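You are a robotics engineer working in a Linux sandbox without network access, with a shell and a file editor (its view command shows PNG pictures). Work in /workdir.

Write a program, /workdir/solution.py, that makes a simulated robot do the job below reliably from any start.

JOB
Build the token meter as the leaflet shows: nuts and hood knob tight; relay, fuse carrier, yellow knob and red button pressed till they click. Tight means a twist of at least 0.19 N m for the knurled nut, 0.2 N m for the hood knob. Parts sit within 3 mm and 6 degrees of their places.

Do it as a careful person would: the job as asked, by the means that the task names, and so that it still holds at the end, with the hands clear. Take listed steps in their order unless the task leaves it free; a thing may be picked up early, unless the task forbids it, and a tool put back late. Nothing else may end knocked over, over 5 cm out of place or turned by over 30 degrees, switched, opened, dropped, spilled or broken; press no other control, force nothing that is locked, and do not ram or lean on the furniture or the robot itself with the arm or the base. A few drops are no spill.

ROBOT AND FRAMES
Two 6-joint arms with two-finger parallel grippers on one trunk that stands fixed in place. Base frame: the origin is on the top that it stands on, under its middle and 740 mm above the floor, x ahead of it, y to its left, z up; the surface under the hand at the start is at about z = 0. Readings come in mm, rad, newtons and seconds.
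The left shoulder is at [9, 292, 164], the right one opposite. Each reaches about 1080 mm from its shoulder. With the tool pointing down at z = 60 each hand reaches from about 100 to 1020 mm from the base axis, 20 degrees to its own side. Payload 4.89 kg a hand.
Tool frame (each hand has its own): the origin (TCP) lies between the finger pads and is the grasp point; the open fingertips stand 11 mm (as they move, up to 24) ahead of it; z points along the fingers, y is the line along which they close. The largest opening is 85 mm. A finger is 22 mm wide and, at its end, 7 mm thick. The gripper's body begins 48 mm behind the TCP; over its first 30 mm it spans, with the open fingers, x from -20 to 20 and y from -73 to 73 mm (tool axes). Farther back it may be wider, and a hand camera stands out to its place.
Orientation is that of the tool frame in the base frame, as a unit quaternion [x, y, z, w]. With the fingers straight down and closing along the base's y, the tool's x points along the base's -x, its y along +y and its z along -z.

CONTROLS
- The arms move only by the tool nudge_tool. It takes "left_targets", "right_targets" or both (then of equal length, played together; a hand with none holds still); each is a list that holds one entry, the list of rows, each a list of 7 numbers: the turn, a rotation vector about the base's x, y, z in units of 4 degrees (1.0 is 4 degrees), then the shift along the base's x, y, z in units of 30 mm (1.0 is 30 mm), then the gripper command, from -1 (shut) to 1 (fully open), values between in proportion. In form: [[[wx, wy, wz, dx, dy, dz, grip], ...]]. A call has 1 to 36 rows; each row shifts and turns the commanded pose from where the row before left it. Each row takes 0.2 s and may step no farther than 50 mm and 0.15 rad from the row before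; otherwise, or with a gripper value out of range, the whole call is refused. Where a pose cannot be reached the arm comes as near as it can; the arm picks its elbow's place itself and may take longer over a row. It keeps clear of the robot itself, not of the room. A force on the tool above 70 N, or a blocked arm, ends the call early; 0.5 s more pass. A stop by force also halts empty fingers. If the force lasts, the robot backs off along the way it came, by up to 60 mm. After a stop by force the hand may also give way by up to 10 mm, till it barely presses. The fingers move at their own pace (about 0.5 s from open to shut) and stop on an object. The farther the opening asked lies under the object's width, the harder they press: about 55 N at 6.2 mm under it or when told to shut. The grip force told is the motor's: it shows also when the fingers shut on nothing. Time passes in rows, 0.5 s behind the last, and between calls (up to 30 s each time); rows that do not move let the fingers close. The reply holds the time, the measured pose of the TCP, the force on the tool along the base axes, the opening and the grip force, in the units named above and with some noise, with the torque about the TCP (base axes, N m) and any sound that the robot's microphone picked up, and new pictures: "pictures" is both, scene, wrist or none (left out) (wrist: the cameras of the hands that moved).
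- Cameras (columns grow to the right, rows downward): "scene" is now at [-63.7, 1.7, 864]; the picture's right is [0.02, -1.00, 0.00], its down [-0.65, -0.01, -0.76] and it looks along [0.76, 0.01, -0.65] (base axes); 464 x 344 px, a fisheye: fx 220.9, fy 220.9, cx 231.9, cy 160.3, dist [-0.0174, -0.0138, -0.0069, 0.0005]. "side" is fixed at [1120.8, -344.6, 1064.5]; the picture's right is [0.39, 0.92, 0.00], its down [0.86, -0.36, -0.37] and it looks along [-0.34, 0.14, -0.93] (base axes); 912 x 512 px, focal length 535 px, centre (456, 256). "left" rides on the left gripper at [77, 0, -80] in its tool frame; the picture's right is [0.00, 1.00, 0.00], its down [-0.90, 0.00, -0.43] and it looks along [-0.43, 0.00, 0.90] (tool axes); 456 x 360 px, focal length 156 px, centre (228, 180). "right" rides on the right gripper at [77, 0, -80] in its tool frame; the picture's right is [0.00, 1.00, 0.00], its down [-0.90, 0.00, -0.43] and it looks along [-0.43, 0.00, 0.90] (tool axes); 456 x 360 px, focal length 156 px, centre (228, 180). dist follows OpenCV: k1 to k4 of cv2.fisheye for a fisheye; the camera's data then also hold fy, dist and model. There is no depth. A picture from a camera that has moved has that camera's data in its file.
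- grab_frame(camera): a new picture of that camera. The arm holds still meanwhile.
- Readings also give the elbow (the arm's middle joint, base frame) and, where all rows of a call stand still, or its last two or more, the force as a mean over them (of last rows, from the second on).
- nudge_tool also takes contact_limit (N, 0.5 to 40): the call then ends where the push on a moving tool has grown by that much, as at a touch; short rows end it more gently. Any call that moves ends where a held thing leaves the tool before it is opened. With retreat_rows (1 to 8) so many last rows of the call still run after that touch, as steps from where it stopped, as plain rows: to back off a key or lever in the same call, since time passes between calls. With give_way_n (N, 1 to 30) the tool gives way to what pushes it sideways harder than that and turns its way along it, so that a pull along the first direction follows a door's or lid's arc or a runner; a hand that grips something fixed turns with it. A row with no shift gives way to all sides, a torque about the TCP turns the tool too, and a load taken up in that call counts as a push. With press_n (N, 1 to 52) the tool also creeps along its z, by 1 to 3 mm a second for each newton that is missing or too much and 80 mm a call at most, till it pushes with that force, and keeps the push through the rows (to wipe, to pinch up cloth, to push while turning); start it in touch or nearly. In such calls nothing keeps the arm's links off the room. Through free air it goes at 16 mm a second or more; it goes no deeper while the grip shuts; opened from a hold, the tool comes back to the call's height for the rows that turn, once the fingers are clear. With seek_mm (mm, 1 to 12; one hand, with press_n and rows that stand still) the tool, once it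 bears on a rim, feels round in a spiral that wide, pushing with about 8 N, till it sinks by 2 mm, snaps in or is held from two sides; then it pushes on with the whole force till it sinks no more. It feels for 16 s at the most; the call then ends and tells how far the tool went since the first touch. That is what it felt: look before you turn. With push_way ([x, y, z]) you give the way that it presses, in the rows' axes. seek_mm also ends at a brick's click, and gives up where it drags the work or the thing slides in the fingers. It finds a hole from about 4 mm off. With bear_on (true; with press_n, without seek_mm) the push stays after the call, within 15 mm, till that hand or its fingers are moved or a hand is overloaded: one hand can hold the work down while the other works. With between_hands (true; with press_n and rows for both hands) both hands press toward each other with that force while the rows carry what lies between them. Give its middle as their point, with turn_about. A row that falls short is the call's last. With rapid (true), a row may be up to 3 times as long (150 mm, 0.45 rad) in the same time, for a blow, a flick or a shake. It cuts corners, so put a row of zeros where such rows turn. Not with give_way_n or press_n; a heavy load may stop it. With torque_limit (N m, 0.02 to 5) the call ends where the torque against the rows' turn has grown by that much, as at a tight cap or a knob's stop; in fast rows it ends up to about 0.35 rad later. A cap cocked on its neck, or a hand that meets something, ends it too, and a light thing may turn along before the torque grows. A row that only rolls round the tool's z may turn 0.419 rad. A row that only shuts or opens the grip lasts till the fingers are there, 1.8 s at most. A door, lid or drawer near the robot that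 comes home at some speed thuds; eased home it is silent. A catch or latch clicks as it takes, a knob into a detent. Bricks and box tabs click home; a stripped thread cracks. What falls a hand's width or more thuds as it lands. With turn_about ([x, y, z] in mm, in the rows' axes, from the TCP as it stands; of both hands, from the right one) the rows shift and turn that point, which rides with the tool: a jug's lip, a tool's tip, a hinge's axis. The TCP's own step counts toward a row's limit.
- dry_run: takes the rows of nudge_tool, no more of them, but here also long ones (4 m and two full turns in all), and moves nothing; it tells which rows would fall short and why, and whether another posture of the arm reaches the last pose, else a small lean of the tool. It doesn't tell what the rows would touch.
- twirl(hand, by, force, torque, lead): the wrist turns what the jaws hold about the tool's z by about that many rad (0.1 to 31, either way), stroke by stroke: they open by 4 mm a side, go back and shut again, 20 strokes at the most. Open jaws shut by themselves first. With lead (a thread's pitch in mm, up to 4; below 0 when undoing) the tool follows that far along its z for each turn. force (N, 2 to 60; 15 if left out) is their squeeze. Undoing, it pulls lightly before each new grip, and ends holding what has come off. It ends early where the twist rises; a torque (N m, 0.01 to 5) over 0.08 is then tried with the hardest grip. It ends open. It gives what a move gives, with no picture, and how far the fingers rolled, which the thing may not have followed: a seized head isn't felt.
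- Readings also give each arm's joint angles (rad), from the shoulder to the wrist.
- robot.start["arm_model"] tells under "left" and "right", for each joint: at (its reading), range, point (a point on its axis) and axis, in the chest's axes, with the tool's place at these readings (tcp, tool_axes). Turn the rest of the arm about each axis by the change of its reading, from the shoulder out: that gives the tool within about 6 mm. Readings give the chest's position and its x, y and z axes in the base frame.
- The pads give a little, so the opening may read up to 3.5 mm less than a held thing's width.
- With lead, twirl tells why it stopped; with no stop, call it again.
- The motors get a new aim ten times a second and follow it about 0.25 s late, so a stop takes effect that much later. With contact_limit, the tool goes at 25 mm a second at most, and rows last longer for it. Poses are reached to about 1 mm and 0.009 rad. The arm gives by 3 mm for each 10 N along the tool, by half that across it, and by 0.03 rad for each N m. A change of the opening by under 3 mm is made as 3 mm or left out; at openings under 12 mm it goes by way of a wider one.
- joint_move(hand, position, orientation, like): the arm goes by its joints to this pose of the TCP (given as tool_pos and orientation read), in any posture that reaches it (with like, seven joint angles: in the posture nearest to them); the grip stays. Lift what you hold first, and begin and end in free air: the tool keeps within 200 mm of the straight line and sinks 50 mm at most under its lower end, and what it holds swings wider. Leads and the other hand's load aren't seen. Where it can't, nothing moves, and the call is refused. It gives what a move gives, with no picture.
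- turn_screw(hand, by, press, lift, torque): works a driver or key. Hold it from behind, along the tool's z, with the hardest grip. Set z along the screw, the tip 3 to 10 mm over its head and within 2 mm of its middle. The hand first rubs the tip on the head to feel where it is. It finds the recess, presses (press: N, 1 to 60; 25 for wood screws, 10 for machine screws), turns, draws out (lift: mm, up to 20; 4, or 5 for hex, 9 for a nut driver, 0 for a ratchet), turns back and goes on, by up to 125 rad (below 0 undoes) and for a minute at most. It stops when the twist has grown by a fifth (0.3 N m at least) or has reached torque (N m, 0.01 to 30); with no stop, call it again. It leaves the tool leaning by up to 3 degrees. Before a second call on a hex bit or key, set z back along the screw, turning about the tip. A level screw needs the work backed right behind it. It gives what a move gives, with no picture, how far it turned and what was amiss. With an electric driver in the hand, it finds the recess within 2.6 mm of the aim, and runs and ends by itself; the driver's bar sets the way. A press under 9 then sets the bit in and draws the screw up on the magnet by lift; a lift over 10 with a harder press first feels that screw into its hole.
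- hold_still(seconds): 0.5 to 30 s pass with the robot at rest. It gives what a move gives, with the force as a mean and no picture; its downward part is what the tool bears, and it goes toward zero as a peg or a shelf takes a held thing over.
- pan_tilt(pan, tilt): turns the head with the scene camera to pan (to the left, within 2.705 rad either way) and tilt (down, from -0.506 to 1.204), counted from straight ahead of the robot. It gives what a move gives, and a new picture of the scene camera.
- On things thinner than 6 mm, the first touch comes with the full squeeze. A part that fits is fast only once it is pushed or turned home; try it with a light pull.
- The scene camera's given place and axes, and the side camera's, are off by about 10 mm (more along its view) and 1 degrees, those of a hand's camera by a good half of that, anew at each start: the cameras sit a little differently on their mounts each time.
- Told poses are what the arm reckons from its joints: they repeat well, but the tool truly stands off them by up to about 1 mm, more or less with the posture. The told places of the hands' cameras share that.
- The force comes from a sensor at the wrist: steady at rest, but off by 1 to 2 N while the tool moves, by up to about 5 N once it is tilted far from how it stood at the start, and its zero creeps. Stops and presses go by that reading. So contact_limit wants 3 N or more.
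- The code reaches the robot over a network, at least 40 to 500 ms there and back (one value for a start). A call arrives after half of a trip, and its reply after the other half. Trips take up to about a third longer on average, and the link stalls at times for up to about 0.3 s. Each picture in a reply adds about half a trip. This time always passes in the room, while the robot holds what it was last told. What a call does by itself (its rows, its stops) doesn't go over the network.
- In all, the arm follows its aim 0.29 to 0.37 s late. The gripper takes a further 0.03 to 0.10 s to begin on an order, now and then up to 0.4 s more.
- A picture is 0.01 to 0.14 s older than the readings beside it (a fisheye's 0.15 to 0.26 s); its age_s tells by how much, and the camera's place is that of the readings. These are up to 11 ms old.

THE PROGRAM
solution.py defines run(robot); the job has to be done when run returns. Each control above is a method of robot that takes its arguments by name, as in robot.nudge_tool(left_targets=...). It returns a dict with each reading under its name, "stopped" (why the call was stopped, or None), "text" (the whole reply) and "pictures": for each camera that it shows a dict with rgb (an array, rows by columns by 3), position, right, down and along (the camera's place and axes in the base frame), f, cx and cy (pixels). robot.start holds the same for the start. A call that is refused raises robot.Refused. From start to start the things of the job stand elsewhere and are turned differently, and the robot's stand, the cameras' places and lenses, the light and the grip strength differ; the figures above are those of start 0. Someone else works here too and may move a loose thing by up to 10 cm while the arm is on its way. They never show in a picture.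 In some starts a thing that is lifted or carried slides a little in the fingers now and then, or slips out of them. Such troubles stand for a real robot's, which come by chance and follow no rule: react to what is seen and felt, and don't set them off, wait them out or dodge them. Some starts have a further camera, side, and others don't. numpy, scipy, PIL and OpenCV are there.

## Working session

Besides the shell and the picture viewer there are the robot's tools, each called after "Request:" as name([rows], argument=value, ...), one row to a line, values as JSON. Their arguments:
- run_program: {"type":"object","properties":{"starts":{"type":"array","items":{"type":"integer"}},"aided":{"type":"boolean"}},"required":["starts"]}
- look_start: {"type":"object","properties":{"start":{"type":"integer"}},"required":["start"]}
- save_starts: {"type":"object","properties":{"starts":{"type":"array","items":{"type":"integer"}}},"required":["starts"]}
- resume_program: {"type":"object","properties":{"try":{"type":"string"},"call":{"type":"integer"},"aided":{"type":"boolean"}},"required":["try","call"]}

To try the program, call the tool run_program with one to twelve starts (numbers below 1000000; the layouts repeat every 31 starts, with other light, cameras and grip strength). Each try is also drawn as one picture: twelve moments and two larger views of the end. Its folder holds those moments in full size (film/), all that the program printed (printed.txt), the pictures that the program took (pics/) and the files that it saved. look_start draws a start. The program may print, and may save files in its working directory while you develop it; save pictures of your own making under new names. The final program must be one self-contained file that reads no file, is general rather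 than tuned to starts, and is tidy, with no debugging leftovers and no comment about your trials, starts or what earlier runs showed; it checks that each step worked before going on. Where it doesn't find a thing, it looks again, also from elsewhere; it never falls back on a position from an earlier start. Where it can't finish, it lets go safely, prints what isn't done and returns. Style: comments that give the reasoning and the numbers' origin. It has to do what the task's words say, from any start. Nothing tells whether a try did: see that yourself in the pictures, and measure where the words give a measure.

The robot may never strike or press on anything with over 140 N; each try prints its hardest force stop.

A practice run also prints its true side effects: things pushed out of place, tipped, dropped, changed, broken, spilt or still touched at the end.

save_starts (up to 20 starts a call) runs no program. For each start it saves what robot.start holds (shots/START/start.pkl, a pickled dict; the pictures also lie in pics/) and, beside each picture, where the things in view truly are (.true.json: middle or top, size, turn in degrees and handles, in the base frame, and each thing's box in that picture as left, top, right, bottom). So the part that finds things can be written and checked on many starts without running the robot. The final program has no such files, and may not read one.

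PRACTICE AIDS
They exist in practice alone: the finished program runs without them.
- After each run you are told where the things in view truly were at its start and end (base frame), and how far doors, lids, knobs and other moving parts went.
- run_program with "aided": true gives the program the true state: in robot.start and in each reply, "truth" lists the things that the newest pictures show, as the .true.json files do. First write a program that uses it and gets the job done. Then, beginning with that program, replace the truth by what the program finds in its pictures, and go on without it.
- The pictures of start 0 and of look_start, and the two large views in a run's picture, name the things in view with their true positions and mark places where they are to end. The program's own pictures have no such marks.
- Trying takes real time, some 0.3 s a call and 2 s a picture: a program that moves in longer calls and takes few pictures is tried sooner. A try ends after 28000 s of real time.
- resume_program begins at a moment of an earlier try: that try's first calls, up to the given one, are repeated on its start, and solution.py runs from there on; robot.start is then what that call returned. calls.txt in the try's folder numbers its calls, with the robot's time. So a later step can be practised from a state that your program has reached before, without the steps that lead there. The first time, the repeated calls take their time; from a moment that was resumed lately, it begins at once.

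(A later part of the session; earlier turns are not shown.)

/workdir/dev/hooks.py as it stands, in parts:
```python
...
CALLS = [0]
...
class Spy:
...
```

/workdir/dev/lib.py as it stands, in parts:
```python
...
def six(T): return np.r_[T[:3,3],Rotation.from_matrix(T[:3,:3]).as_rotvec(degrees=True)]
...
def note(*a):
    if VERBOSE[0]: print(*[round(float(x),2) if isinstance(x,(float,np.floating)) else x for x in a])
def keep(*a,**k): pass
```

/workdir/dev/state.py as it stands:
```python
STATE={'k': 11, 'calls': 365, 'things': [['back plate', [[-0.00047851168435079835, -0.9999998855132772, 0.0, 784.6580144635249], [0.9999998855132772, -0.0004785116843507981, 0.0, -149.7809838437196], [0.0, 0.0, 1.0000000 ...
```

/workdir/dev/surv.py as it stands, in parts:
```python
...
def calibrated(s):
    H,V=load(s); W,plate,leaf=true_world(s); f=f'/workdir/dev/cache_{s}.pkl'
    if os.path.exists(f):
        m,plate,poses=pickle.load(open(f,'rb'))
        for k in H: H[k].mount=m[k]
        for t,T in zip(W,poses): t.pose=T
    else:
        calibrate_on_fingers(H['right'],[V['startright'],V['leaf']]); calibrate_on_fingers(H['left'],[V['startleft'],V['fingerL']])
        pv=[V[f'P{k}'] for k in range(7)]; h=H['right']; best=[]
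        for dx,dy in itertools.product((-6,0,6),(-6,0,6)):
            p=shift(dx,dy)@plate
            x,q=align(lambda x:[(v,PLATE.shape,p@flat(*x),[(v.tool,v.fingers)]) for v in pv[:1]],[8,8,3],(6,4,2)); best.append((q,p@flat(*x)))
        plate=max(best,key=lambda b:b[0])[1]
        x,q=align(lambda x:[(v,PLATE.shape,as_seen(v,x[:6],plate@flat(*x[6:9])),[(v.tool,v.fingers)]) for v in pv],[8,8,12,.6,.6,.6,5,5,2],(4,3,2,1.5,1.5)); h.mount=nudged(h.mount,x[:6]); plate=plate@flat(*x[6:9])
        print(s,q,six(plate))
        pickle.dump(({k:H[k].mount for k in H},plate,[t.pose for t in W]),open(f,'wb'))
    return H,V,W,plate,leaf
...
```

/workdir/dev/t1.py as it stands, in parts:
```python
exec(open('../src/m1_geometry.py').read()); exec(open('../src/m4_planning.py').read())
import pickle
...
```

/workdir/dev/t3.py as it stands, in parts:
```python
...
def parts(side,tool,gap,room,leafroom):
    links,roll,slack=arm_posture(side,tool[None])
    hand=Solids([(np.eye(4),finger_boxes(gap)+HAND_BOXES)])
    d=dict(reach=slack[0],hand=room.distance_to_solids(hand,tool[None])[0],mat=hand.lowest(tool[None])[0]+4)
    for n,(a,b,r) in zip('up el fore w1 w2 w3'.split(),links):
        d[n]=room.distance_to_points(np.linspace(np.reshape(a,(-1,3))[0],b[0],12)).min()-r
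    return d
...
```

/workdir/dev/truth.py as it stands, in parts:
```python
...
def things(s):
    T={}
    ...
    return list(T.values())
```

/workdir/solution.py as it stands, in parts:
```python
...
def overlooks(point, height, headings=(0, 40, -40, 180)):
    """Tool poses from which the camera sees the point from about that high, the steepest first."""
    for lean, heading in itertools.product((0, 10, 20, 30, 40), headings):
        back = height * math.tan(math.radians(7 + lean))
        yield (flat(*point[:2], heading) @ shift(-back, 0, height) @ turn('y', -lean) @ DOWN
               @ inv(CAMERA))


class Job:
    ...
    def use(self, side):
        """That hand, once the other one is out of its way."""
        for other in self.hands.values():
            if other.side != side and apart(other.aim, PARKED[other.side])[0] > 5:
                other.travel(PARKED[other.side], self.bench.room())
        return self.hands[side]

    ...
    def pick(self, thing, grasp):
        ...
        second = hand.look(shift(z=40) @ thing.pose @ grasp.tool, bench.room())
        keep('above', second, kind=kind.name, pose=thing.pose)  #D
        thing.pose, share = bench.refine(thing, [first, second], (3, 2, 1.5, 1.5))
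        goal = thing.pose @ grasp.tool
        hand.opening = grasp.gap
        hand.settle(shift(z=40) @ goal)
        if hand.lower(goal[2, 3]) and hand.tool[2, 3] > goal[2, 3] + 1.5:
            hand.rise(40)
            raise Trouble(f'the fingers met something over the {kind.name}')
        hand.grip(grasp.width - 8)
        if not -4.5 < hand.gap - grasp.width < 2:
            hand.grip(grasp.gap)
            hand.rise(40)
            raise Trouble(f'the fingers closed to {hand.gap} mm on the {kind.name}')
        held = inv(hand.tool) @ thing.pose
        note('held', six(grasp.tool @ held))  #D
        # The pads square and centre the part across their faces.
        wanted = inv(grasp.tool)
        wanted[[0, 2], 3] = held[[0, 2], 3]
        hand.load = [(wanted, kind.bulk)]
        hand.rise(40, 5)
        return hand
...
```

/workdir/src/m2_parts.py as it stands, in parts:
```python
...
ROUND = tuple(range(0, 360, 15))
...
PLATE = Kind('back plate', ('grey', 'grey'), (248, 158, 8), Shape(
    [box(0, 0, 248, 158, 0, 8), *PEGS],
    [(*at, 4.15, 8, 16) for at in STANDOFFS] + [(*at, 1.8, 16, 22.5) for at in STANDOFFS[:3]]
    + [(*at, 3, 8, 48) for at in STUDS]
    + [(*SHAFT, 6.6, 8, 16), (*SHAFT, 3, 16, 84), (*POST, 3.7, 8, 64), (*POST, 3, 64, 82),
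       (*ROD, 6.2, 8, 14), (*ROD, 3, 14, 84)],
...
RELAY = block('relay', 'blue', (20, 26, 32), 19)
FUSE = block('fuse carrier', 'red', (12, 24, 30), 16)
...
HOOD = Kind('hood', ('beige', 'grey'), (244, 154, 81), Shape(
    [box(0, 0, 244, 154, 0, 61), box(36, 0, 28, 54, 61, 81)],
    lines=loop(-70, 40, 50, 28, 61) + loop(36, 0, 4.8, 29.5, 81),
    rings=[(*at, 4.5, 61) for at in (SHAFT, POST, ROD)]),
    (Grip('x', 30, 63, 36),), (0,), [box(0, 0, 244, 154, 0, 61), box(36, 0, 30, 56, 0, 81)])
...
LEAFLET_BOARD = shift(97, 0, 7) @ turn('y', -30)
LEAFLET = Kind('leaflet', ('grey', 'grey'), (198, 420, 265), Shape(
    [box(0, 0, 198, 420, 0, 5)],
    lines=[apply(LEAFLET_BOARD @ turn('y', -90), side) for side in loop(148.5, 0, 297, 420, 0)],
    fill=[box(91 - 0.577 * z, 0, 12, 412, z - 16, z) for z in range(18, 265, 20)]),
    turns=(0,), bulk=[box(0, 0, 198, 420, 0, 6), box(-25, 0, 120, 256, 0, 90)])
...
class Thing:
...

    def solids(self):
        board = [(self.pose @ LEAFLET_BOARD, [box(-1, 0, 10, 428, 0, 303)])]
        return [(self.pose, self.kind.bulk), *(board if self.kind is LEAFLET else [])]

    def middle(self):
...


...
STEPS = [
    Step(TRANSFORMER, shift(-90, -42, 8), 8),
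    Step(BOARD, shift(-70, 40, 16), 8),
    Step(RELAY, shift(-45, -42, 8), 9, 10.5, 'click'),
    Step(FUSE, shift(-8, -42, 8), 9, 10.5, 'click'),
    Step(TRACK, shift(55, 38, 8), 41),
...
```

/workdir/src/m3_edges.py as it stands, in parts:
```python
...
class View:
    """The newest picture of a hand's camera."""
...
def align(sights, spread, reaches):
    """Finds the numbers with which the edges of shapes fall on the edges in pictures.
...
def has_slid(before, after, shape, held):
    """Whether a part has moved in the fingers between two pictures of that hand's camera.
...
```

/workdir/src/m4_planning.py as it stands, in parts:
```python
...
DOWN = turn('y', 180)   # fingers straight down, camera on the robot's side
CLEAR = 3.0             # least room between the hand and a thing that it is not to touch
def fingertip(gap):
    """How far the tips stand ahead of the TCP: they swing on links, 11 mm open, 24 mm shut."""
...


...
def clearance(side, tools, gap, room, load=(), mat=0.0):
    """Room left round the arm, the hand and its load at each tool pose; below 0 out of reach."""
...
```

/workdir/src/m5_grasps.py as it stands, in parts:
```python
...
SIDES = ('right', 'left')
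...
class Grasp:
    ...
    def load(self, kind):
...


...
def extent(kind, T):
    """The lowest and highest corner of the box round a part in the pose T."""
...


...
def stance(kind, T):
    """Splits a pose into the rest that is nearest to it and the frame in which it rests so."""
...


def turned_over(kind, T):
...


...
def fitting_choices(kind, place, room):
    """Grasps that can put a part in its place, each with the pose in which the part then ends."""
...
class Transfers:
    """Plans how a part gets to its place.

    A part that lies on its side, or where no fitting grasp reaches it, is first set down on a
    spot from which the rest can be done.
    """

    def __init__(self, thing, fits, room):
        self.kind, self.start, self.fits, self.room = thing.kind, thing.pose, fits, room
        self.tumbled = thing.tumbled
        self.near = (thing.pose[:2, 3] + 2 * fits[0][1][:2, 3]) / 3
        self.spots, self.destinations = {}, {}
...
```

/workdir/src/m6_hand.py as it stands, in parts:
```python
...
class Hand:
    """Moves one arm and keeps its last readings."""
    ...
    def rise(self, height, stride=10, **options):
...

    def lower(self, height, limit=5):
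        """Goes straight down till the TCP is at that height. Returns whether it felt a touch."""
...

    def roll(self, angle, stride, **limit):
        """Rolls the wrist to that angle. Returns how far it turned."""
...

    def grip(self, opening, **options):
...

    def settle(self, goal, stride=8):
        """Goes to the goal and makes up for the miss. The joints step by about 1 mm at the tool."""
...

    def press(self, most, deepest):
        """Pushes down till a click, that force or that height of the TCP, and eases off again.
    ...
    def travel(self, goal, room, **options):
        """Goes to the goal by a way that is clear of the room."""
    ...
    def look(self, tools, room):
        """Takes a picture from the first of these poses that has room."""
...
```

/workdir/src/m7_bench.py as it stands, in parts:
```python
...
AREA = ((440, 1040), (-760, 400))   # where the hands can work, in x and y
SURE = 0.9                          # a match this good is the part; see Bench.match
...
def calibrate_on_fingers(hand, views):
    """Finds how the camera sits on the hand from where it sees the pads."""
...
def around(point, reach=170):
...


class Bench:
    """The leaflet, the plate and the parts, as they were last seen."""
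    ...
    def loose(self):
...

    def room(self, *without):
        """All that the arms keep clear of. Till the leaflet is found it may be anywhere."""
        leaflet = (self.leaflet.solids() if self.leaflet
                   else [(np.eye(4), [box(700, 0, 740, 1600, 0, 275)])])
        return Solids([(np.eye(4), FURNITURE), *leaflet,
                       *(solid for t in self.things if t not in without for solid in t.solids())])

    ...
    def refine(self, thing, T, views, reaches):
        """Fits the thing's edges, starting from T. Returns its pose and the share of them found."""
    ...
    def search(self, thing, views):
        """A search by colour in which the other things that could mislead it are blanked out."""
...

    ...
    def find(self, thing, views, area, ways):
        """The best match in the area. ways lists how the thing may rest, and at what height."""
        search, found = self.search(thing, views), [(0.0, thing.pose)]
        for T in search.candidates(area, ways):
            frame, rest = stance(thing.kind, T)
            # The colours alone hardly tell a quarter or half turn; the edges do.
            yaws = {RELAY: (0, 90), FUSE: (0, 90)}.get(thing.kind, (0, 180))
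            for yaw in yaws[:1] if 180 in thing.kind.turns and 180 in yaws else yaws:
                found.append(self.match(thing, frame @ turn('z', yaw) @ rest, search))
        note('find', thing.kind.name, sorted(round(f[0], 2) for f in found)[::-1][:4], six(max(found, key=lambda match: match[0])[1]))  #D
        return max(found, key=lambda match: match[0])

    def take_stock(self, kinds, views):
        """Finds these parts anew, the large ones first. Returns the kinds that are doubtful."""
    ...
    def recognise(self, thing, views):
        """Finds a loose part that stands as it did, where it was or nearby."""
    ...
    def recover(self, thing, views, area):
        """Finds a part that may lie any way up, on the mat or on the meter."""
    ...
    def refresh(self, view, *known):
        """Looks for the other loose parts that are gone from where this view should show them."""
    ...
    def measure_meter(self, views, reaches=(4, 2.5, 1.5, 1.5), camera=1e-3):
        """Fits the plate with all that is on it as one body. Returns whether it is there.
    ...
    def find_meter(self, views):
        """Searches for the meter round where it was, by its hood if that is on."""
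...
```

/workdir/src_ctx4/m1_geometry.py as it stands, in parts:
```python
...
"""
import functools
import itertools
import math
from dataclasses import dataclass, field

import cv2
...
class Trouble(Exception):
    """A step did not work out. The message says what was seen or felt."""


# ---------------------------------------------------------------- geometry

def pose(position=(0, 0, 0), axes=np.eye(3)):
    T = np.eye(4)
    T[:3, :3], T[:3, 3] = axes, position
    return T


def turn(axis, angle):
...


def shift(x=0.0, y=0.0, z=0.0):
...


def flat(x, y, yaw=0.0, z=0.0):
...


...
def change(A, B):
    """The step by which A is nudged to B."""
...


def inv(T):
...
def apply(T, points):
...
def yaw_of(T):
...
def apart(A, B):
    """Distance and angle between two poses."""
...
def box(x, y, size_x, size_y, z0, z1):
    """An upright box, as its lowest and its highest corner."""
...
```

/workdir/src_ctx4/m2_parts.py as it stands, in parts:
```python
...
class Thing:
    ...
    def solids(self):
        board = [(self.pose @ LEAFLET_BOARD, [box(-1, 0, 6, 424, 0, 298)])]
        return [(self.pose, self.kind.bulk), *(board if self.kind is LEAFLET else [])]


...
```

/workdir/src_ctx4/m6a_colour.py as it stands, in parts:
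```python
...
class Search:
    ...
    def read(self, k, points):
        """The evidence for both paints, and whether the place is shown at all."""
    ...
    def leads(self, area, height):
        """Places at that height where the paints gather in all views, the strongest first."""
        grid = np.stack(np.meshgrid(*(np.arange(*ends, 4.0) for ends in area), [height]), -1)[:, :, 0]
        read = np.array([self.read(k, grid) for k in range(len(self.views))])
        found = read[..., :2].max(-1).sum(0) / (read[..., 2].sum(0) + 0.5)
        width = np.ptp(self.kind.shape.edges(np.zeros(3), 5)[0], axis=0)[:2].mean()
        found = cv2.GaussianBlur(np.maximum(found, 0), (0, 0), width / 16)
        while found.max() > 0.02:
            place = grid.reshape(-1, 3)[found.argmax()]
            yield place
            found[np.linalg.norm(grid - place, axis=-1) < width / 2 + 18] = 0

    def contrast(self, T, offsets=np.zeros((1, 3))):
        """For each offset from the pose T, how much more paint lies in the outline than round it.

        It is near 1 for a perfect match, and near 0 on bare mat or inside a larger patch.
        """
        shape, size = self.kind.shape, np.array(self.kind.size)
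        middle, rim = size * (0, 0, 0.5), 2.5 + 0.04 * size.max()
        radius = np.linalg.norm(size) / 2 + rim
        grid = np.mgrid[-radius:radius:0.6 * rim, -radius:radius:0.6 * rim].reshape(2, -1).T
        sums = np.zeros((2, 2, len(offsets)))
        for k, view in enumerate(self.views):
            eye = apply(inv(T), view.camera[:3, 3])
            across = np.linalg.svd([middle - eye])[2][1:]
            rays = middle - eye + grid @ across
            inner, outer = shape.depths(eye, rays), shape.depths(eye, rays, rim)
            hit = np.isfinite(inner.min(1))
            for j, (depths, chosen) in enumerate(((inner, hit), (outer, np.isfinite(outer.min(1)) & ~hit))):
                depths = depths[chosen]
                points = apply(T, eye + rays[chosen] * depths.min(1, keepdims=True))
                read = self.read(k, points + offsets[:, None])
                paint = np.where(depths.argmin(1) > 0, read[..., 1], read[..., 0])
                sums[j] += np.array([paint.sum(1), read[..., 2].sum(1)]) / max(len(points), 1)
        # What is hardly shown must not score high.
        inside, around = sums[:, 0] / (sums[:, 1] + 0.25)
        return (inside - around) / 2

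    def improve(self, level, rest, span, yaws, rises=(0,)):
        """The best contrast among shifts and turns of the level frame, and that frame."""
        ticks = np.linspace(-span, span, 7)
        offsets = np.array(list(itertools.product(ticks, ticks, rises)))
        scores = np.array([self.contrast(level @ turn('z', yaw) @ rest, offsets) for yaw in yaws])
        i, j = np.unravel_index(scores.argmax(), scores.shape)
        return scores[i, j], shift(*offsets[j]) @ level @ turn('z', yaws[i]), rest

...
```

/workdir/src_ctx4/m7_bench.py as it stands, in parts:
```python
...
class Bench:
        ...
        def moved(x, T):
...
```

```bash
cd /workdir && cat > src/m8_job.py <<'E'


# ---------------------------------------------------------------- the job

PARKED = {'left': shift(500, 450, 380) @ DOWN, 'right': shift(560, -600, 340) @ DOWN}
CAMERA = shift(77, 0, -80)
# Points over which each hand takes a picture, so that every part shows in two or more.
STATIONS = {'right': ((680, -240), (860, -230), (860, -540), (650, -560)),
            'left': ((650, 170), (860, 240))}
# Places to try, the nearest first, round the one that was measured. Most seats have 1 mm of play.
PROBES = [(radius * math.cos(a), radius * math.sin(a))
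          for radius, count in ((0, 1), (1.2, 6), (2.3, 12))
          for a in np.linspace(0, 2 * np.pi, count, endpoint=False)]
SQUEEZE = 8.0    # an opening this far under a part's width gives the full grip
TIGHT = 0.3      # N m, half as much again as the job asks for
STROKE = 160.0   # the wrist rolls this far to either side


def overlooks(point, height, headings=(0, 40, -40, 180)):
    """Tool poses from which the camera sees the point from about that high, the steepest first."""
    for lean, heading in itertools.product((0, 10, 20, 30, 40), headings):
        back = height * math.tan(math.radians(7 + lean))
        yield (flat(*point[:2], heading) @ shift(-back, 0, height) @ turn('y', -lean) @ DOWN
               @ inv(CAMERA))


def close_looks(tool):
    """Tool poses from which the camera sees what lies between the fingers of that pose."""
    return (tool @ shift(-aside, 0, -back) for back in (50, 75, 100, 140)
            for aside in (65, 40, 20, 0))


class Job:
    def __init__(self, robot):
        self.hands = {side: Hand(robot, side) for side in SIDES}
        self.bench = Bench()
        self.to_do = list(STEPS)
        self.surveys = 0

    def use(self, side):
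        """That hand, once the other one is out of its way."""
        for other in self.hands.values():
            if other.side != side and apart(other.aim, PARKED[other.side])[0] > 5:
                other.travel(PARKED[other.side], self.bench.room())
        return self.hands[side]

    # ------------------------------------------------------------ looking

    def overlook(self, point, height, headings=(0, 40, -40, 180), sides=SIDES):
        """A picture of the point from above, by the hand on its side if that has room."""
        for side in sorted(sides, key=lambda side: (side == 'left') != (point[1] > 60)):
            tools = np.array(list(overlooks(point, height, headings)))
            tools = tools[clearance(side, tools, 85, self.bench.room()) > 4 * CLEAR]
            if len(tools):
                hand = self.use(side)
                hand.opening = 85.0
                return [hand.look(tools, self.bench.room())]
        return []

    def surround(self, point, sides=SIDES):
        """Pictures of the point from its left and its right."""
        return [view for way in (1, -1) for view in self.overlook(
            point[:2] - (0, 40 * way), 200, way * np.array((90, 60, 30, 0)), sides)]

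    def prepare(self):
        """Calibrates the cameras and finds the leaflet, the plate and the parts."""
        bench, views = self.bench, []
        for hand in self.hands.values():
            pair = [View(hand)]
            hand.opening = 40.0
            hand.rise(max(400 - hand.tool[2, 3], 0), 30, pictures='wrist')
            pair.append(View(hand))
            calibrate_on_fingers(hand, pair)
            views += pair
        self.find_leaflet(views)
        self.survey()
        self.locate_meter()

    def find_leaflet(self, views):
        leaflet = Thing(LEAFLET, np.eye(4))
        for height in (440, 500, 560):
            for point in ((560, -240), (700, -420), (700, -60)):
                views = views + self.overlook(point, height, sides=['right'])
            score, leaflet.pose = self.bench.find(leaflet, views, ((330, 800), AREA[1]),
                                                  [(np.eye(4), 0)])
            if score > 1.4 * SURE:
                self.bench.leaflet = leaflet
                return
        raise Trouble('the leaflet, which the arms must keep clear of, was not found')

    def survey(self):
        """Finds all loose parts anew. If one is doubtful, it adds pictures from other places."""
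        bench, views = self.bench, []
        for _ in range(2):
            height, dx, dy = ((325, 0, 0), (250, 40, 130), (250, -40, -130))[self.surveys % 3]
            self.surveys += 1
            for side, points in STATIONS.items():
                for x, y in points:
                    views += self.overlook((x + dx, y + dy), height, sides=[side])
            for view in views: keep('survey', view)  #D
            kinds = [step.kind for step in self.to_do] + ([] if bench.plate else [PLATE])
            if not bench.take_stock(kinds, views):
                break
        if not bench.plate:
            bench.plate = next((thing for thing in bench.things if thing.kind is PLATE), None)
            if not bench.plate:
                raise Trouble('the back plate was not found')
            bench.plate.fitted = True
        return views

    def locate_meter(self):
        """Measures the meter from all sides, and searches for it if it has been moved."""
        bench = self.bench
        for _ in range(3):
            at = bench.plate.pose[:3, 3]
            views = (self.overlook(at, 260, sides=['right']) + self.surround(at, ['right'])
                     + self.overlook(at, 220, (150, -150), ['right']))
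            for view in views: keep('plate', view, kind=PLATE.name, pose=bench.plate.pose)  #D
            if (bench.measure_meter(views, (6, 4, 3, 2, 1.5))
                    and bench.measure_meter(views, camera=1)):
                return
            bench.find_meter(views)
        raise Trouble('the back plate is not to be found')

    def locate(self, kind):
        """Looks for a loose part: where it was, then round about, then all over the mat."""
        bench = self.bench
        for _ in range(3):
            thing = next((thing for thing in bench.loose() if thing.kind is kind), None)
            if thing:
                at = thing.middle()
                views = self.overlook(at, 260)
                for view in views: keep('high', view, kind=kind.name, pose=thing.pose)  #D
                found = bool(views) and not thing.tumbled and bench.recognise(thing, views)
                if not found:
                    views += self.surround(at)
                    for view in views[1:]: keep('around', view, kind=kind.name, pose=thing.pose)  #D
                    found = (not thing.tumbled and bench.recognise(thing, views)
                             or bench.recover(thing, views, around(at)))
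                if found:
                    bench.refresh(views[0], thing)
                    if math.dist(at, thing.middle()) < 40:
                        return thing, views
                    continue
            views = self.survey()
            if not any(thing.kind is kind for thing in bench.loose()):
                thing = Thing(kind, np.eye(4))
                if bench.recover(thing, views, AREA):
                    bench.things.append(thing)
        raise Trouble(f'the {kind.name} was not found')

    # ------------------------------------------------------------ handling

    def pick(self, thing, grasp, views):
        """Takes the part and lifts it. Returns a picture of it as it was first gripped."""
        hand, bench, kind = self.use(grasp.side), self.bench, thing.kind
        # From close by one side will do, unless the part's height and slant are unknown too.
        views = views if thing.tumbled else []
        hand.opening = 85.0
        views = views + [hand.look(close_looks(thing.pose @ grasp.tool), bench.room())]
        keep('close', views[-1], kind=kind.name, pose=thing.pose)  #D
        T, share = bench.refine(thing, thing.pose, views, (9, 6, 4, 3, 2, 1.5))
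        note('close', change(thing.pose, T), share)  #D
        if share < 0.25:
            raise Trouble(f'the {kind.name} is not where it was seen')
        hand.opening = min(grasp.gap + 20, 85)
        hand.travel(shift(z=40) @ T @ grasp.tool, bench.room(), pictures='wrist')
        keep('above', View(hand), kind=kind.name, pose=T)  #D
        thing.pose, share = bench.refine(thing, T, [*views, View(hand)], (3, 2, 1.5, 1.5))
        note('above', change(T, thing.pose), share)  #D
        goal = thing.pose @ grasp.tool
        hand.opening = grasp.gap
        hand.settle(shift(z=40) @ goal)
        if hand.lower(goal[2, 3]) and hand.tool[2, 3] > goal[2, 3] + 1.5:
            raise Trouble(f'the fingers met something over the {kind.name}')
        hand.grip(grasp.width - SQUEEZE, pictures='wrist')
        if not -4.5 < hand.gap - grasp.width < (7 if thing.tumbled else 2.5):
            hand.grip(grasp.gap)
            raise Trouble(f'the fingers closed to {hand.gap} mm on the {kind.name}')
        # The pads square and centre the part across their faces.
        held = inv(grasp.tool)
        held[[0, 2], 3] = (inv(hand.tool) @ thing.pose)[[0, 2], 3]
        hand.load, hand.clicked, gripped = [(held, kind.bulk)], False, View(hand)
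        keep('gripped', gripped, kind=kind.name, pose=hand.tool @ held)  #D
        hand.rise(40, 5)
        return gripped

    def set_down(self, hand, thing, spot):
        """Carries the part to that pose on the mat and lets go once it stands."""
        goal = spot @ inv(hand.load[0][0])
        hand.travel(shift(z=15) @ goal, self.bench.room(thing))
        hand.lower(goal[2, 3] - 8, 4)
        note('set down', hand.tool[2, 3] - goal[2, 3])  #D
        if hand.tool[2, 3] > goal[2, 3] + 9:
            hand.rise(30)
            raise Trouble(f'something lies where the {thing.kind.name} was to be set down')
        self.release(hand, 7)
        thing.pose, thing.tumbled = spot, False

    def release(self, hand, play):
        """Opens by that much and takes the fingers straight up, out of the way."""
        hand.load = []
        hand.grip(hand.gap + play)
        hand.rise(max(40, 95 - hand.tool[2, 3]), 5)

    def seat(self, hand, step, goal):
        """Lowers the part into its seat. Where it bears on the rim, it tries a little aside."""
        for k, offset in enumerate(PROBES):
            hand.settle(shift(*offset, step.entry + 3) @ goal, 5)
            hand.lower(goal[2, 3] - 4)
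            note('lowered', k, (hand.tool - goal)[:3, 3])  #D
            if hand.tool[2, 3] < goal[2, 3] + step.engaged:
                return
            hand.rise(goal[2, 3] + step.entry + 3 - hand.tool[2, 3], 3)
        raise Trouble(f'the {step.kind.name} does not go into its seat')

    def click_in(self, hand, kind, goal, place):
        """Presses the part till it clicks, and lets go. Returns whether it did."""
        hand.press(45, goal[2, 3] - 3)
        note('pressed', (hand.tool - goal)[:3, 3], hand.clicked)  #D
        # A block that is not even wedged would topple off its socket, so it stays in the hand.
        if not hand.clicked and kind in (RELAY, FUSE) and not hand.rise(14, 1, contact_limit=3):
            return False
        self.release(hand, 7)
        if not hand.clicked:
            # It slid in the pads. The shut fingertips can push harder.
            top = pose(apply(place, (0, 0, kind.size[2] + fingertip(0))), goal[:3, :3])
            hand.grip(0)
            hand.settle(shift(z=18) @ top)
            hand.lower(top[2, 3] - 3)
            hand.press(55, top[2, 3] - 3)
            note('tip pressed', (hand.tool - top)[:3, 3], hand.clicked)  #D
            hand.rise(30)
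        return hand.clicked

    def screw_down(self, hand, kind, goal):
        """Turns the part down its thread of 1 mm pitch, stroke by stroke, till it is tight.

        The fingers open by only 2 mm a side, or they would strike the cover's handle.
        """
        width, left, stops = kind.grips[0].width, hand.tool[2, 3] - goal[2, 3], 0
        for _ in range(14):
            # A light push starts the thread, and holds the plate against the twist.
            hand.rise(-3, 1)
            turned, stopped = hand.roll(STROKE, 6, torque_limit=TIGHT)
            note('stroke', turned, stopped, left, hand.reply[f'{hand.side}_moment'])  #D
            left -= turned / 360
            # It is tight once it stops, near the thread's end, in two strokes running.
            stops = stops + 1 if stopped and left < 2 else 0
            if stops == 2:
                return self.release(hand, 4)
            load, hand.load = hand.load, []
            hand.grip(width + 4)
            hand.rise(goal[2, 3] + max(left, 0) - hand.tool[2, 3], 3)
            hand.roll(-STROKE, 22)
            hand.grip(width - SQUEEZE)
            hand.load = load
        raise Trouble(f'the {kind.name} does not get tight')

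    def fit(self, thing, step, end, gripped):
        """Brings the held part to its place in the meter, fixes it there and checks it."""
        hand, bench, kind = gripped.hand, self.bench, thing.kind
        place, held = inv(bench.plate.pose) @ end, hand.load[0][0]
        view = hand.look((shift(z=step.entry + z) @ end @ inv(held) for z in range(12, 120, 8)),
                         bench.room(thing))
        keep('held', view, kind=kind.name, pose=view.tool @ held)  #D
        thing.pose = view.tool @ held
        if has_slid(gripped, view, kind.shape, held):
            raise Trouble(f'the {kind.name} has slid in the fingers')
        # The hood hides the whole plate, but its pegs guide it from 3 mm off.
        if kind is not HOOD and not bench.measure_meter([view]):
            raise Trouble('the meter is not where it was')
        end = bench.plate.pose @ place
        goal = end @ inv(held)
        self.seat(hand, step, goal)
        if step.finish == 'screw':
            self.screw_down(hand, kind, goal)
        elif step.finish == 'set':
            self.release(hand, 7)
        elif not self.click_in(hand, kind, goal, end):
            thing.pose, thing.tumbled = turned_over(kind, end), True
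            raise WrongWayUp(f'the {kind.name} does not click this way up')
        thing.pose, thing.fitted = end, True
        self.check(hand, thing, step, goal)

    def check(self, hand, thing, step, tool):
        """Looks whether the part sits in its place now that the fingers have left it."""
        bench = self.bench
        hand.opening = 85.0
        view = hand.look(close_looks(tool), bench.room())
        if thing.kind is HOOD:
            bench.things = [t for t in bench.things if t in (thing, bench.plate) or not t.fitted]
        else:
            bench.measure_meter([view])
        T, screens = thing.pose, bench.screens(view, thing, thing.pose)
        x, share = align(lambda x: [(view, thing.kind.shape, T @ flat(*x), screens)],
                         (2, 2, 2), (4, 3, 2, 1.5, 1.5))
        note('FITTED', thing.kind.name, x, share)  #D
        keep('fitted', view, kind=thing.kind.name, pose=T @ flat(*x), plate=bench.plate.pose)  #D
        # A click or a tight thread has already proved the other parts.
        if step.finish == 'set' and (share < 0.25 or math.hypot(*x[:2]) > 3.5):
            thing.fitted, thing.tumbled = False, True
            raise Trouble(f'the {thing.kind.name} does not sit in its place')
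        thing.pose = T @ flat(*x)

    # ------------------------------------------------------------ step by step

    def plan(self, thing, step, skip):
        """The next transfer. Only if there is none may the elbow pass the leaflet more closely."""
        bench = self.bench
        place = bench.plate.pose @ step.place
        fits = list(fitting_choices(step.kind, place, bench.room(*bench.things)))
        for spare in (0, -5) if fits else ():
            transfers = Transfers(thing, fits, bench.room(thing, spare=spare))
            options = list(itertools.islice(transfers.options(), skip + 1))
            if options:
                return options[-1]
        raise Trouble(f'no hand can bring the {step.kind.name} to its place')

    def advance(self, step, skip, only_fetch):
        """Moves the part once: to a better spot on the mat, or home. Returns whether it is done."""
        thing, views = self.locate(step.kind)
        grasp, end, home = self.plan(thing, step, skip)
        note('plan', thing.kind.name, grasp.side, grasp.lean, grasp.width, home, six(thing.pose), six(end))  #D
        if home and only_fetch:
            return True
        hand = self.hands[grasp.side]
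        try:
            gripped = self.pick(thing, grasp, views)
            origin = thing.pose
            try:
                if home:
                    self.fit(thing, step, end, gripped)
                else:
                    self.set_down(hand, thing, end)
            except Trouble as trouble:
                if hand.load and not isinstance(trouble, Slipped):
                    note('putting back', trouble)  #D
                    hand.rise(step.entry + 12, 3, contact_limit=4)
                    self.set_down(hand, thing, origin)
                    if isinstance(trouble, WrongWayUp):
                        thing.pose = turned_over(thing.kind, origin)
                    elif home:
                        self.locate_meter()
                raise
        except Slipped:
            thing.pose, thing.tumbled, hand.load = hand.tool @ hand.load[0][0], True, []
            raise
        return home

    def do(self, step, only_fetch=False):
        failures = 0
        for _ in range(24):
            try:
                if self.advance(step, failures // 2, only_fetch):
                    return
            except Trouble as trouble:
                print(f'{step.kind.name}: {trouble}')
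                note('TROUBLE', trouble)  #D
                self.let_go()
                failures += 1
                if failures == 8:
                    break
        raise Trouble(f'the {step.kind.name} could not be fitted')

    def let_go(self):
        """Puts down whatever a hand still holds, right where it is, and lifts low hands."""
        for hand in self.hands.values():
            with contextlib.suppress(Trouble):
                if hand.load:
                    hand.lower(20, 4)
                    self.release(hand, 7)
            hand.load = []
            with contextlib.suppress(Trouble):
                if hand.tool[2, 3] < 120:
                    hand.rise(50, 5, contact_limit=15)

    def build(self):
        self.prepare()
        while self.to_do:
            note('STEP', len(STEPS) - len(self.to_do), self.to_do[0].kind.name); dump(self)  #D
            if self.to_do[0].kind is HOOD:
                # The hood would bar the way to parts that lie far behind the meter.
                for step in self.to_do[1:]:
                    self.do(step, only_fetch=True)
            self.do(self.to_do[0])
            self.to_do.pop(0)

    def withdraw(self):
        self.let_go()
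        for side in SIDES:
            with contextlib.suppress(Trouble):
                self.use(side)


def run(robot):
    robot = Spy(robot)  #D
    job = Job(robot)
    try:
        job.build()
        print('The token meter is built.')
    except (Trouble, robot.Refused) as trouble:
        note(traceback.format_exc())  #D
        print(f'Stopped: {trouble}. Not fitted:', ', '.join(step.kind.name for step in job.to_do))
    job.withdraw()
E
python3 - <<'E'
def sub(f,a,b,n=1):
    s=open(f).read(); assert s.count(a)>=1,(f,a); open(f,'w').write(s.replace(a,b) if n==0 else s.replace(a,b,n))
f='src/m1_geometry.py'
sub(f,'import functools\n','import contextlib\nimport functools\n')
sub(f,'import math\n','import math\nimport re\n')
sub(f,'import dataclass, field','import dataclass')
sub(f,'''what was seen or felt."""
''','''what was seen or felt."""


class Slipped(Trouble):
    """The part fell out of the fingers."""


class WrongWayUp(Trouble):
    """A part whose two ends look alike went on, but did not click."""
''')
sub('src/m2_parts.py','box(-1, 0, 10, 428, 0, 303)','box(-1, 0, 6, 424, 0, 298)')
sub('src/m2_parts.py','''    def solids(self):
        board = [(self.pose @ LEAFLET_BOARD, ''','''    def solids(self, spare=0):
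        board = [(shift(z=spare) @ self.pose @ LEAFLET_BOARD, ''')
sub('src/m7_bench.py','def room(self, *without):','def room(self, *without, spare=0):')
sub('src/m7_bench.py','self.leaflet.solids() if','self.leaflet.solids(spare) if')
f='src/m6a_colour.py'
s=open(f).read()
s=s[:s.index('    def improve(')]+'''    def improve(self, level, rest, span, yaws, climb=0):
        """The best contrast among shifts and turns of the level frame, and that frame."""
        ticks = np.linspace(-span, span, 7)
        offsets = np.array(list(itertools.product(ticks, ticks, {-climb, 0, climb})))
        scores = np.array([self.contrast(level @ turn('z', yaw) @ rest, offsets) for yaw in yaws])
        i, j = np.unravel_index(scores.argmax(), scores.shape)
        return scores[i, j], shift(*offsets[j]) @ level @ turn('z', yaws[i]), rest

    def candidates(self, area, ways, allowed):
        """The poses in which the part matches best, resting in one of these ways and heights."""
        kind, rough = self.kind, []
        span = 0.25 * max(kind.size) + 4
        for rest, height in ways:
            yaws = np.arange(0, 360 / (len(kind.turns) if abs(rest[2, 2]) > 0.7 else 1), 15)
            leads = self.leads(area, height + 0.6 * extent(kind, rest)[1][2])
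            places = (flat(*lead[:2], 0, height) for lead in itertools.islice(leads, 12))
            for place in itertools.islice(filter(allowed, places), 6 if len(ways) < 3 else 2):
                rough.append(self.improve(place, rest, span, yaws))
        for _, level, rest in sorted(rough, key=lambda found: -found[0])[:2 + min(len(ways), 6)]:
            for scale in (2, 4, 8):
                _, level, _ = self.improve(level, rest, span / scale, np.arange(-24, 25, 12) / scale,
                                           8 / scale if len(ways) > 2 and level[2, 3] else 0)
            yield level @ rest
'''
s=s.replace("""        grid = np.stack(np.meshgrid(*(np.arange(*ends, 4.0) for ends in area), [height]), -1)[:, :, 0]
""","""        ticks = (np.arange(*ends, 4.0) for ends in area)
        grid = np.stack(np.meshgrid(*ticks, [height]), -1)[:, :, 0]
""").replace("""            for j, (depths, chosen) in enumerate(((inner, hit), (outer, np.isfinite(outer.min(1)) & ~hit))):
""","""            near = np.isfinite(outer.min(1)) & ~hit
            for j, (depths, chosen) in enumerate(((inner, hit), (outer, near))):
""")
open(f,'w').write(s)
sub('src/m7_bench.py','''        for T in search.candidates(area, ways):
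''','''
        def supported(T):
            """Whether a loose part could be there: raised on the meter, or else on the mat."""
            if not thing.tumbled:
                return True
            outside = (np.abs(change(self.plate.pose, T)[:2]) - np.divide(PLATE.size[:2], 2)).max()
            return outside < 15 if T[2, 3] else outside > -15

        for T in search.candidates(area, ways, supported):
''')
E
cat > dev/hooks2.py <<'E'
def dump(job):
    b=job.bench
    st=dict(k=len(STEPS)-len(job.to_do),calls=CALLS[0],things=[(t.kind.name,t.pose,t.fitted,t.tumbled) for t in b.things],leaflet=b.leaflet.pose,hands={s:(h.mount,h.aim,h.opening) for s,h in job.hands.items()})
    with open('state.pkl','ab') as f: pickle.dump(st,f)
KINDS_BY_NAME={k.name:k for k in [*(s.kind for s in STEPS),PLATE,LEAFLET]}
def restore(job):
    st=STATE; b=job.bench; b.things=[Thing(KINDS_BY_NAME[n],np.array(T),f,u) for n,T,f,u in st['things']]; b.plate=next(t for t in b.things if t.kind is PLATE); b.leaflet=Thing(LEAFLET,np.array(st['leaflet']))
    for s,(m,a,o) in st['hands'].items(): h=job.hands[s]; h.mount,h.opening,h.aim=np.array(m),o,np.array(a)
    CALLS[0]=st['calls']; job.to_do=job.to_do[st['k']:]
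E
cat dev/hooks2.py >> dev/hooks.py; cat dev/mkstate.py; sed -i 's/def keep(\*a,\*\*k): pass/def keep(*a,**k): pass\ndef dump(*a): pass/' dev/lib.py
cat > dev/d1.py <<'E'
from surv import *
for s in map(int,sys.argv[1:]):
    H,V,W,plate,leaf=calibrated(s); W=W+[Thing(PLATE,plate)]; t0=time.time(); b=Bench(); L=Thing(LEAFLET,np.eye(4))
    sc,L.pose=b.find(L,[V[k] for k in ('leaf','startright','startleft','fingerL','R0')],((330,800),AREA[1]),[(np.eye(4),0)]); b.leaflet=L
    line=[f'{s} leaf {sc:.2f} {change(leaf,L.pose)[[0,1,5]]} t{time.time()-t0:.0f}']; t0=time.time()
    S=[]; f0=b.find
    def f(th,*a): r=f0(th,*a); S.append((th,r[0])); return r
    b.find=f; b.take_stock([st.kind for st in STEPS]+[PLATE],[V[k] for k in ['R0','R1','R2','R3','L0','L1']])
    for th,sc in S:
        kind,T=th.kind,th.pose; tr=min((t for t in W if t.kind is kind),key=lambda t:np.linalg.norm(t.middle()-th.middle()))
        a=(yaw_of(stance(kind,T)[0])-yaw_of(stance(kind,tr.pose)[0])+180)%360-180 if kind.turns!=ROUND else 0
        if kind.turns==(0,180): a=(a+90)%180-90
        d=np.linalg.norm(tr.middle()-th.middle()); bad=d>4.5 or 8<abs(a) or stance(kind,T)[1][2,2]!=stance(kind,tr.pose)[1][2,2]
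        line.append(f"{kind.name[:2]}{kind.name[-1]}{sc*100:.0f}"+(f' <<d{d:.0f} a{a:.0f}>>' if bad else ''))
    print(*line,round(time.time()-t0),flush=True)
E
cd dev; export OMP_NUM_THREADS=1 OPENBLAS_NUM_THREADS=1; (timeout 560 python3 d1.py 0 1 2 3 4 5 > /tmp/a.txt 2>&1 &  timeout 560 python3 d1.py 6 7 8 9 10 11 > /tmp/b.txt 2>&1; wait); cat /tmp/a.txt /tmp/b.txt
```

```text
import pickle,sys,numpy as np
f=open(f'/workdir/runs/{sys.argv[1]}/state.pkl','rb')
def plain(x):
    if isinstance(x,np.ndarray): return x.tolist()
    if isinstance(x,np.generic): return x.item()
    if isinstance(x,dict): return {k:plain(v) for k,v in x.items()}
    if isinstance(x,(list,tuple)): return [plain(v) for v in x]
    return x
while True:
    st=pickle.load(f)
    if st['k']==int(sys.argv[2]): break
open('/workdir/dev/state.py','w').write('STATE='+repr(plain(st))+'\n'); print('call',st['calls'])
0 leaf 1.55 [305.93 191.16   4.22] t14 hod152 <<d523 a90>> bae130 <<d277 a-4>> cap174 tok223 tid186 trr145 trr199 rey140 hob130 yeb199 knt45 <<d312 a0>> knt45 <<d312 a0>> fur186 ren135 gal52 <<d249 a-86>> mat179 47
1 leaf 1.69 [-0.89 -0.44  0.91] t14 hod230 bae178 cap134 tok163 tid136 trr137 trr126 rey92 hob159 yeb166 knt151 knt141 fur162 ren131 gal159 mat134 45
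2 leaf 1.99 [-0.07  0.28 -0.07] t13 hod235 bae226 cap172 tok230 tid189 trr156 trr190 rey166 hob185 yeb201 knt184 knt153 fur178 ren148 gal179 mat157 49
3 leaf 2.01 [-1.69  1.14  0.07] t14 hod237 bae213 cap155 tok218 tid168 trr116 trr179 rey124 hob153 yeb178 knt144 knt136 fur170 ren134 gal140 mat151 45
4 leaf 1.95 [-2.6   1.4   0.64] t14 hod229 bae195 cap178 tok207 tid182 trr136 trr191 rey151 hob157 yeb206 knt134 knt121 fur147 ren111 <<d5 a0>> gal188 mat128 49
5 leaf 1.43 [-11.2   -0.64  -1.4 ] t15 hod206 bae224 cap163 tok217 tid169 trr142 trr182 rey124 hob153 yeb193 knt175 knt148 fur170 ren132 gal151 mat172 50
6 leaf 2.13 [-2.28  0.3   0.42] t14 hod239 bae213 cap194 tok213 tid163 trr146 trr180 rey147 hob158 yeb161 knt169 knt155 fur143 ren157 gal155 mat148 48
7 leaf 2.12 [-2.99 -0.45  0.23] t14 hod241 bae198 cap158 tok211 tid164 trr154 trr169 rey140 hob189 yeb191 knt143 knt167 fur186 ren150 gal149 mat61 <<d226 a0>> 46
8 leaf 1.96 [-1.26 -0.82  0.15] t14 hod236 bae213 cap164 tok174 tid155 trr152 trr158 rey121 hob186 yeb178 knt167 knt145 fur171 ren116 gal168 mat140 50
9 leaf 1.89 [-0.26 -1.25  0.75] t14 hod216 bae214 cap186 tok223 tid169 trr114 trr178 rey141 hob155 yeb195 knt155 knt115 fur176 ren131 gal184 mat140 47
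10 leaf 2.01 [-1.58  0.97  0.39] t14 hod228 bae188 cap175 tok205 tid170 trr142 trr184 rey134 hob168 yeb195 knt146 knt142 fur156 ren137 gal183 mat169 51
11 leaf 1.96 [-0.73  0.79  0.4 ] t14 hod234 bae214 cap165 tok213 tid171 trr154 trr175 rey134 hob174 yeb187 knt166 knt152 fur150 ren135 gal162 mat131 49
```

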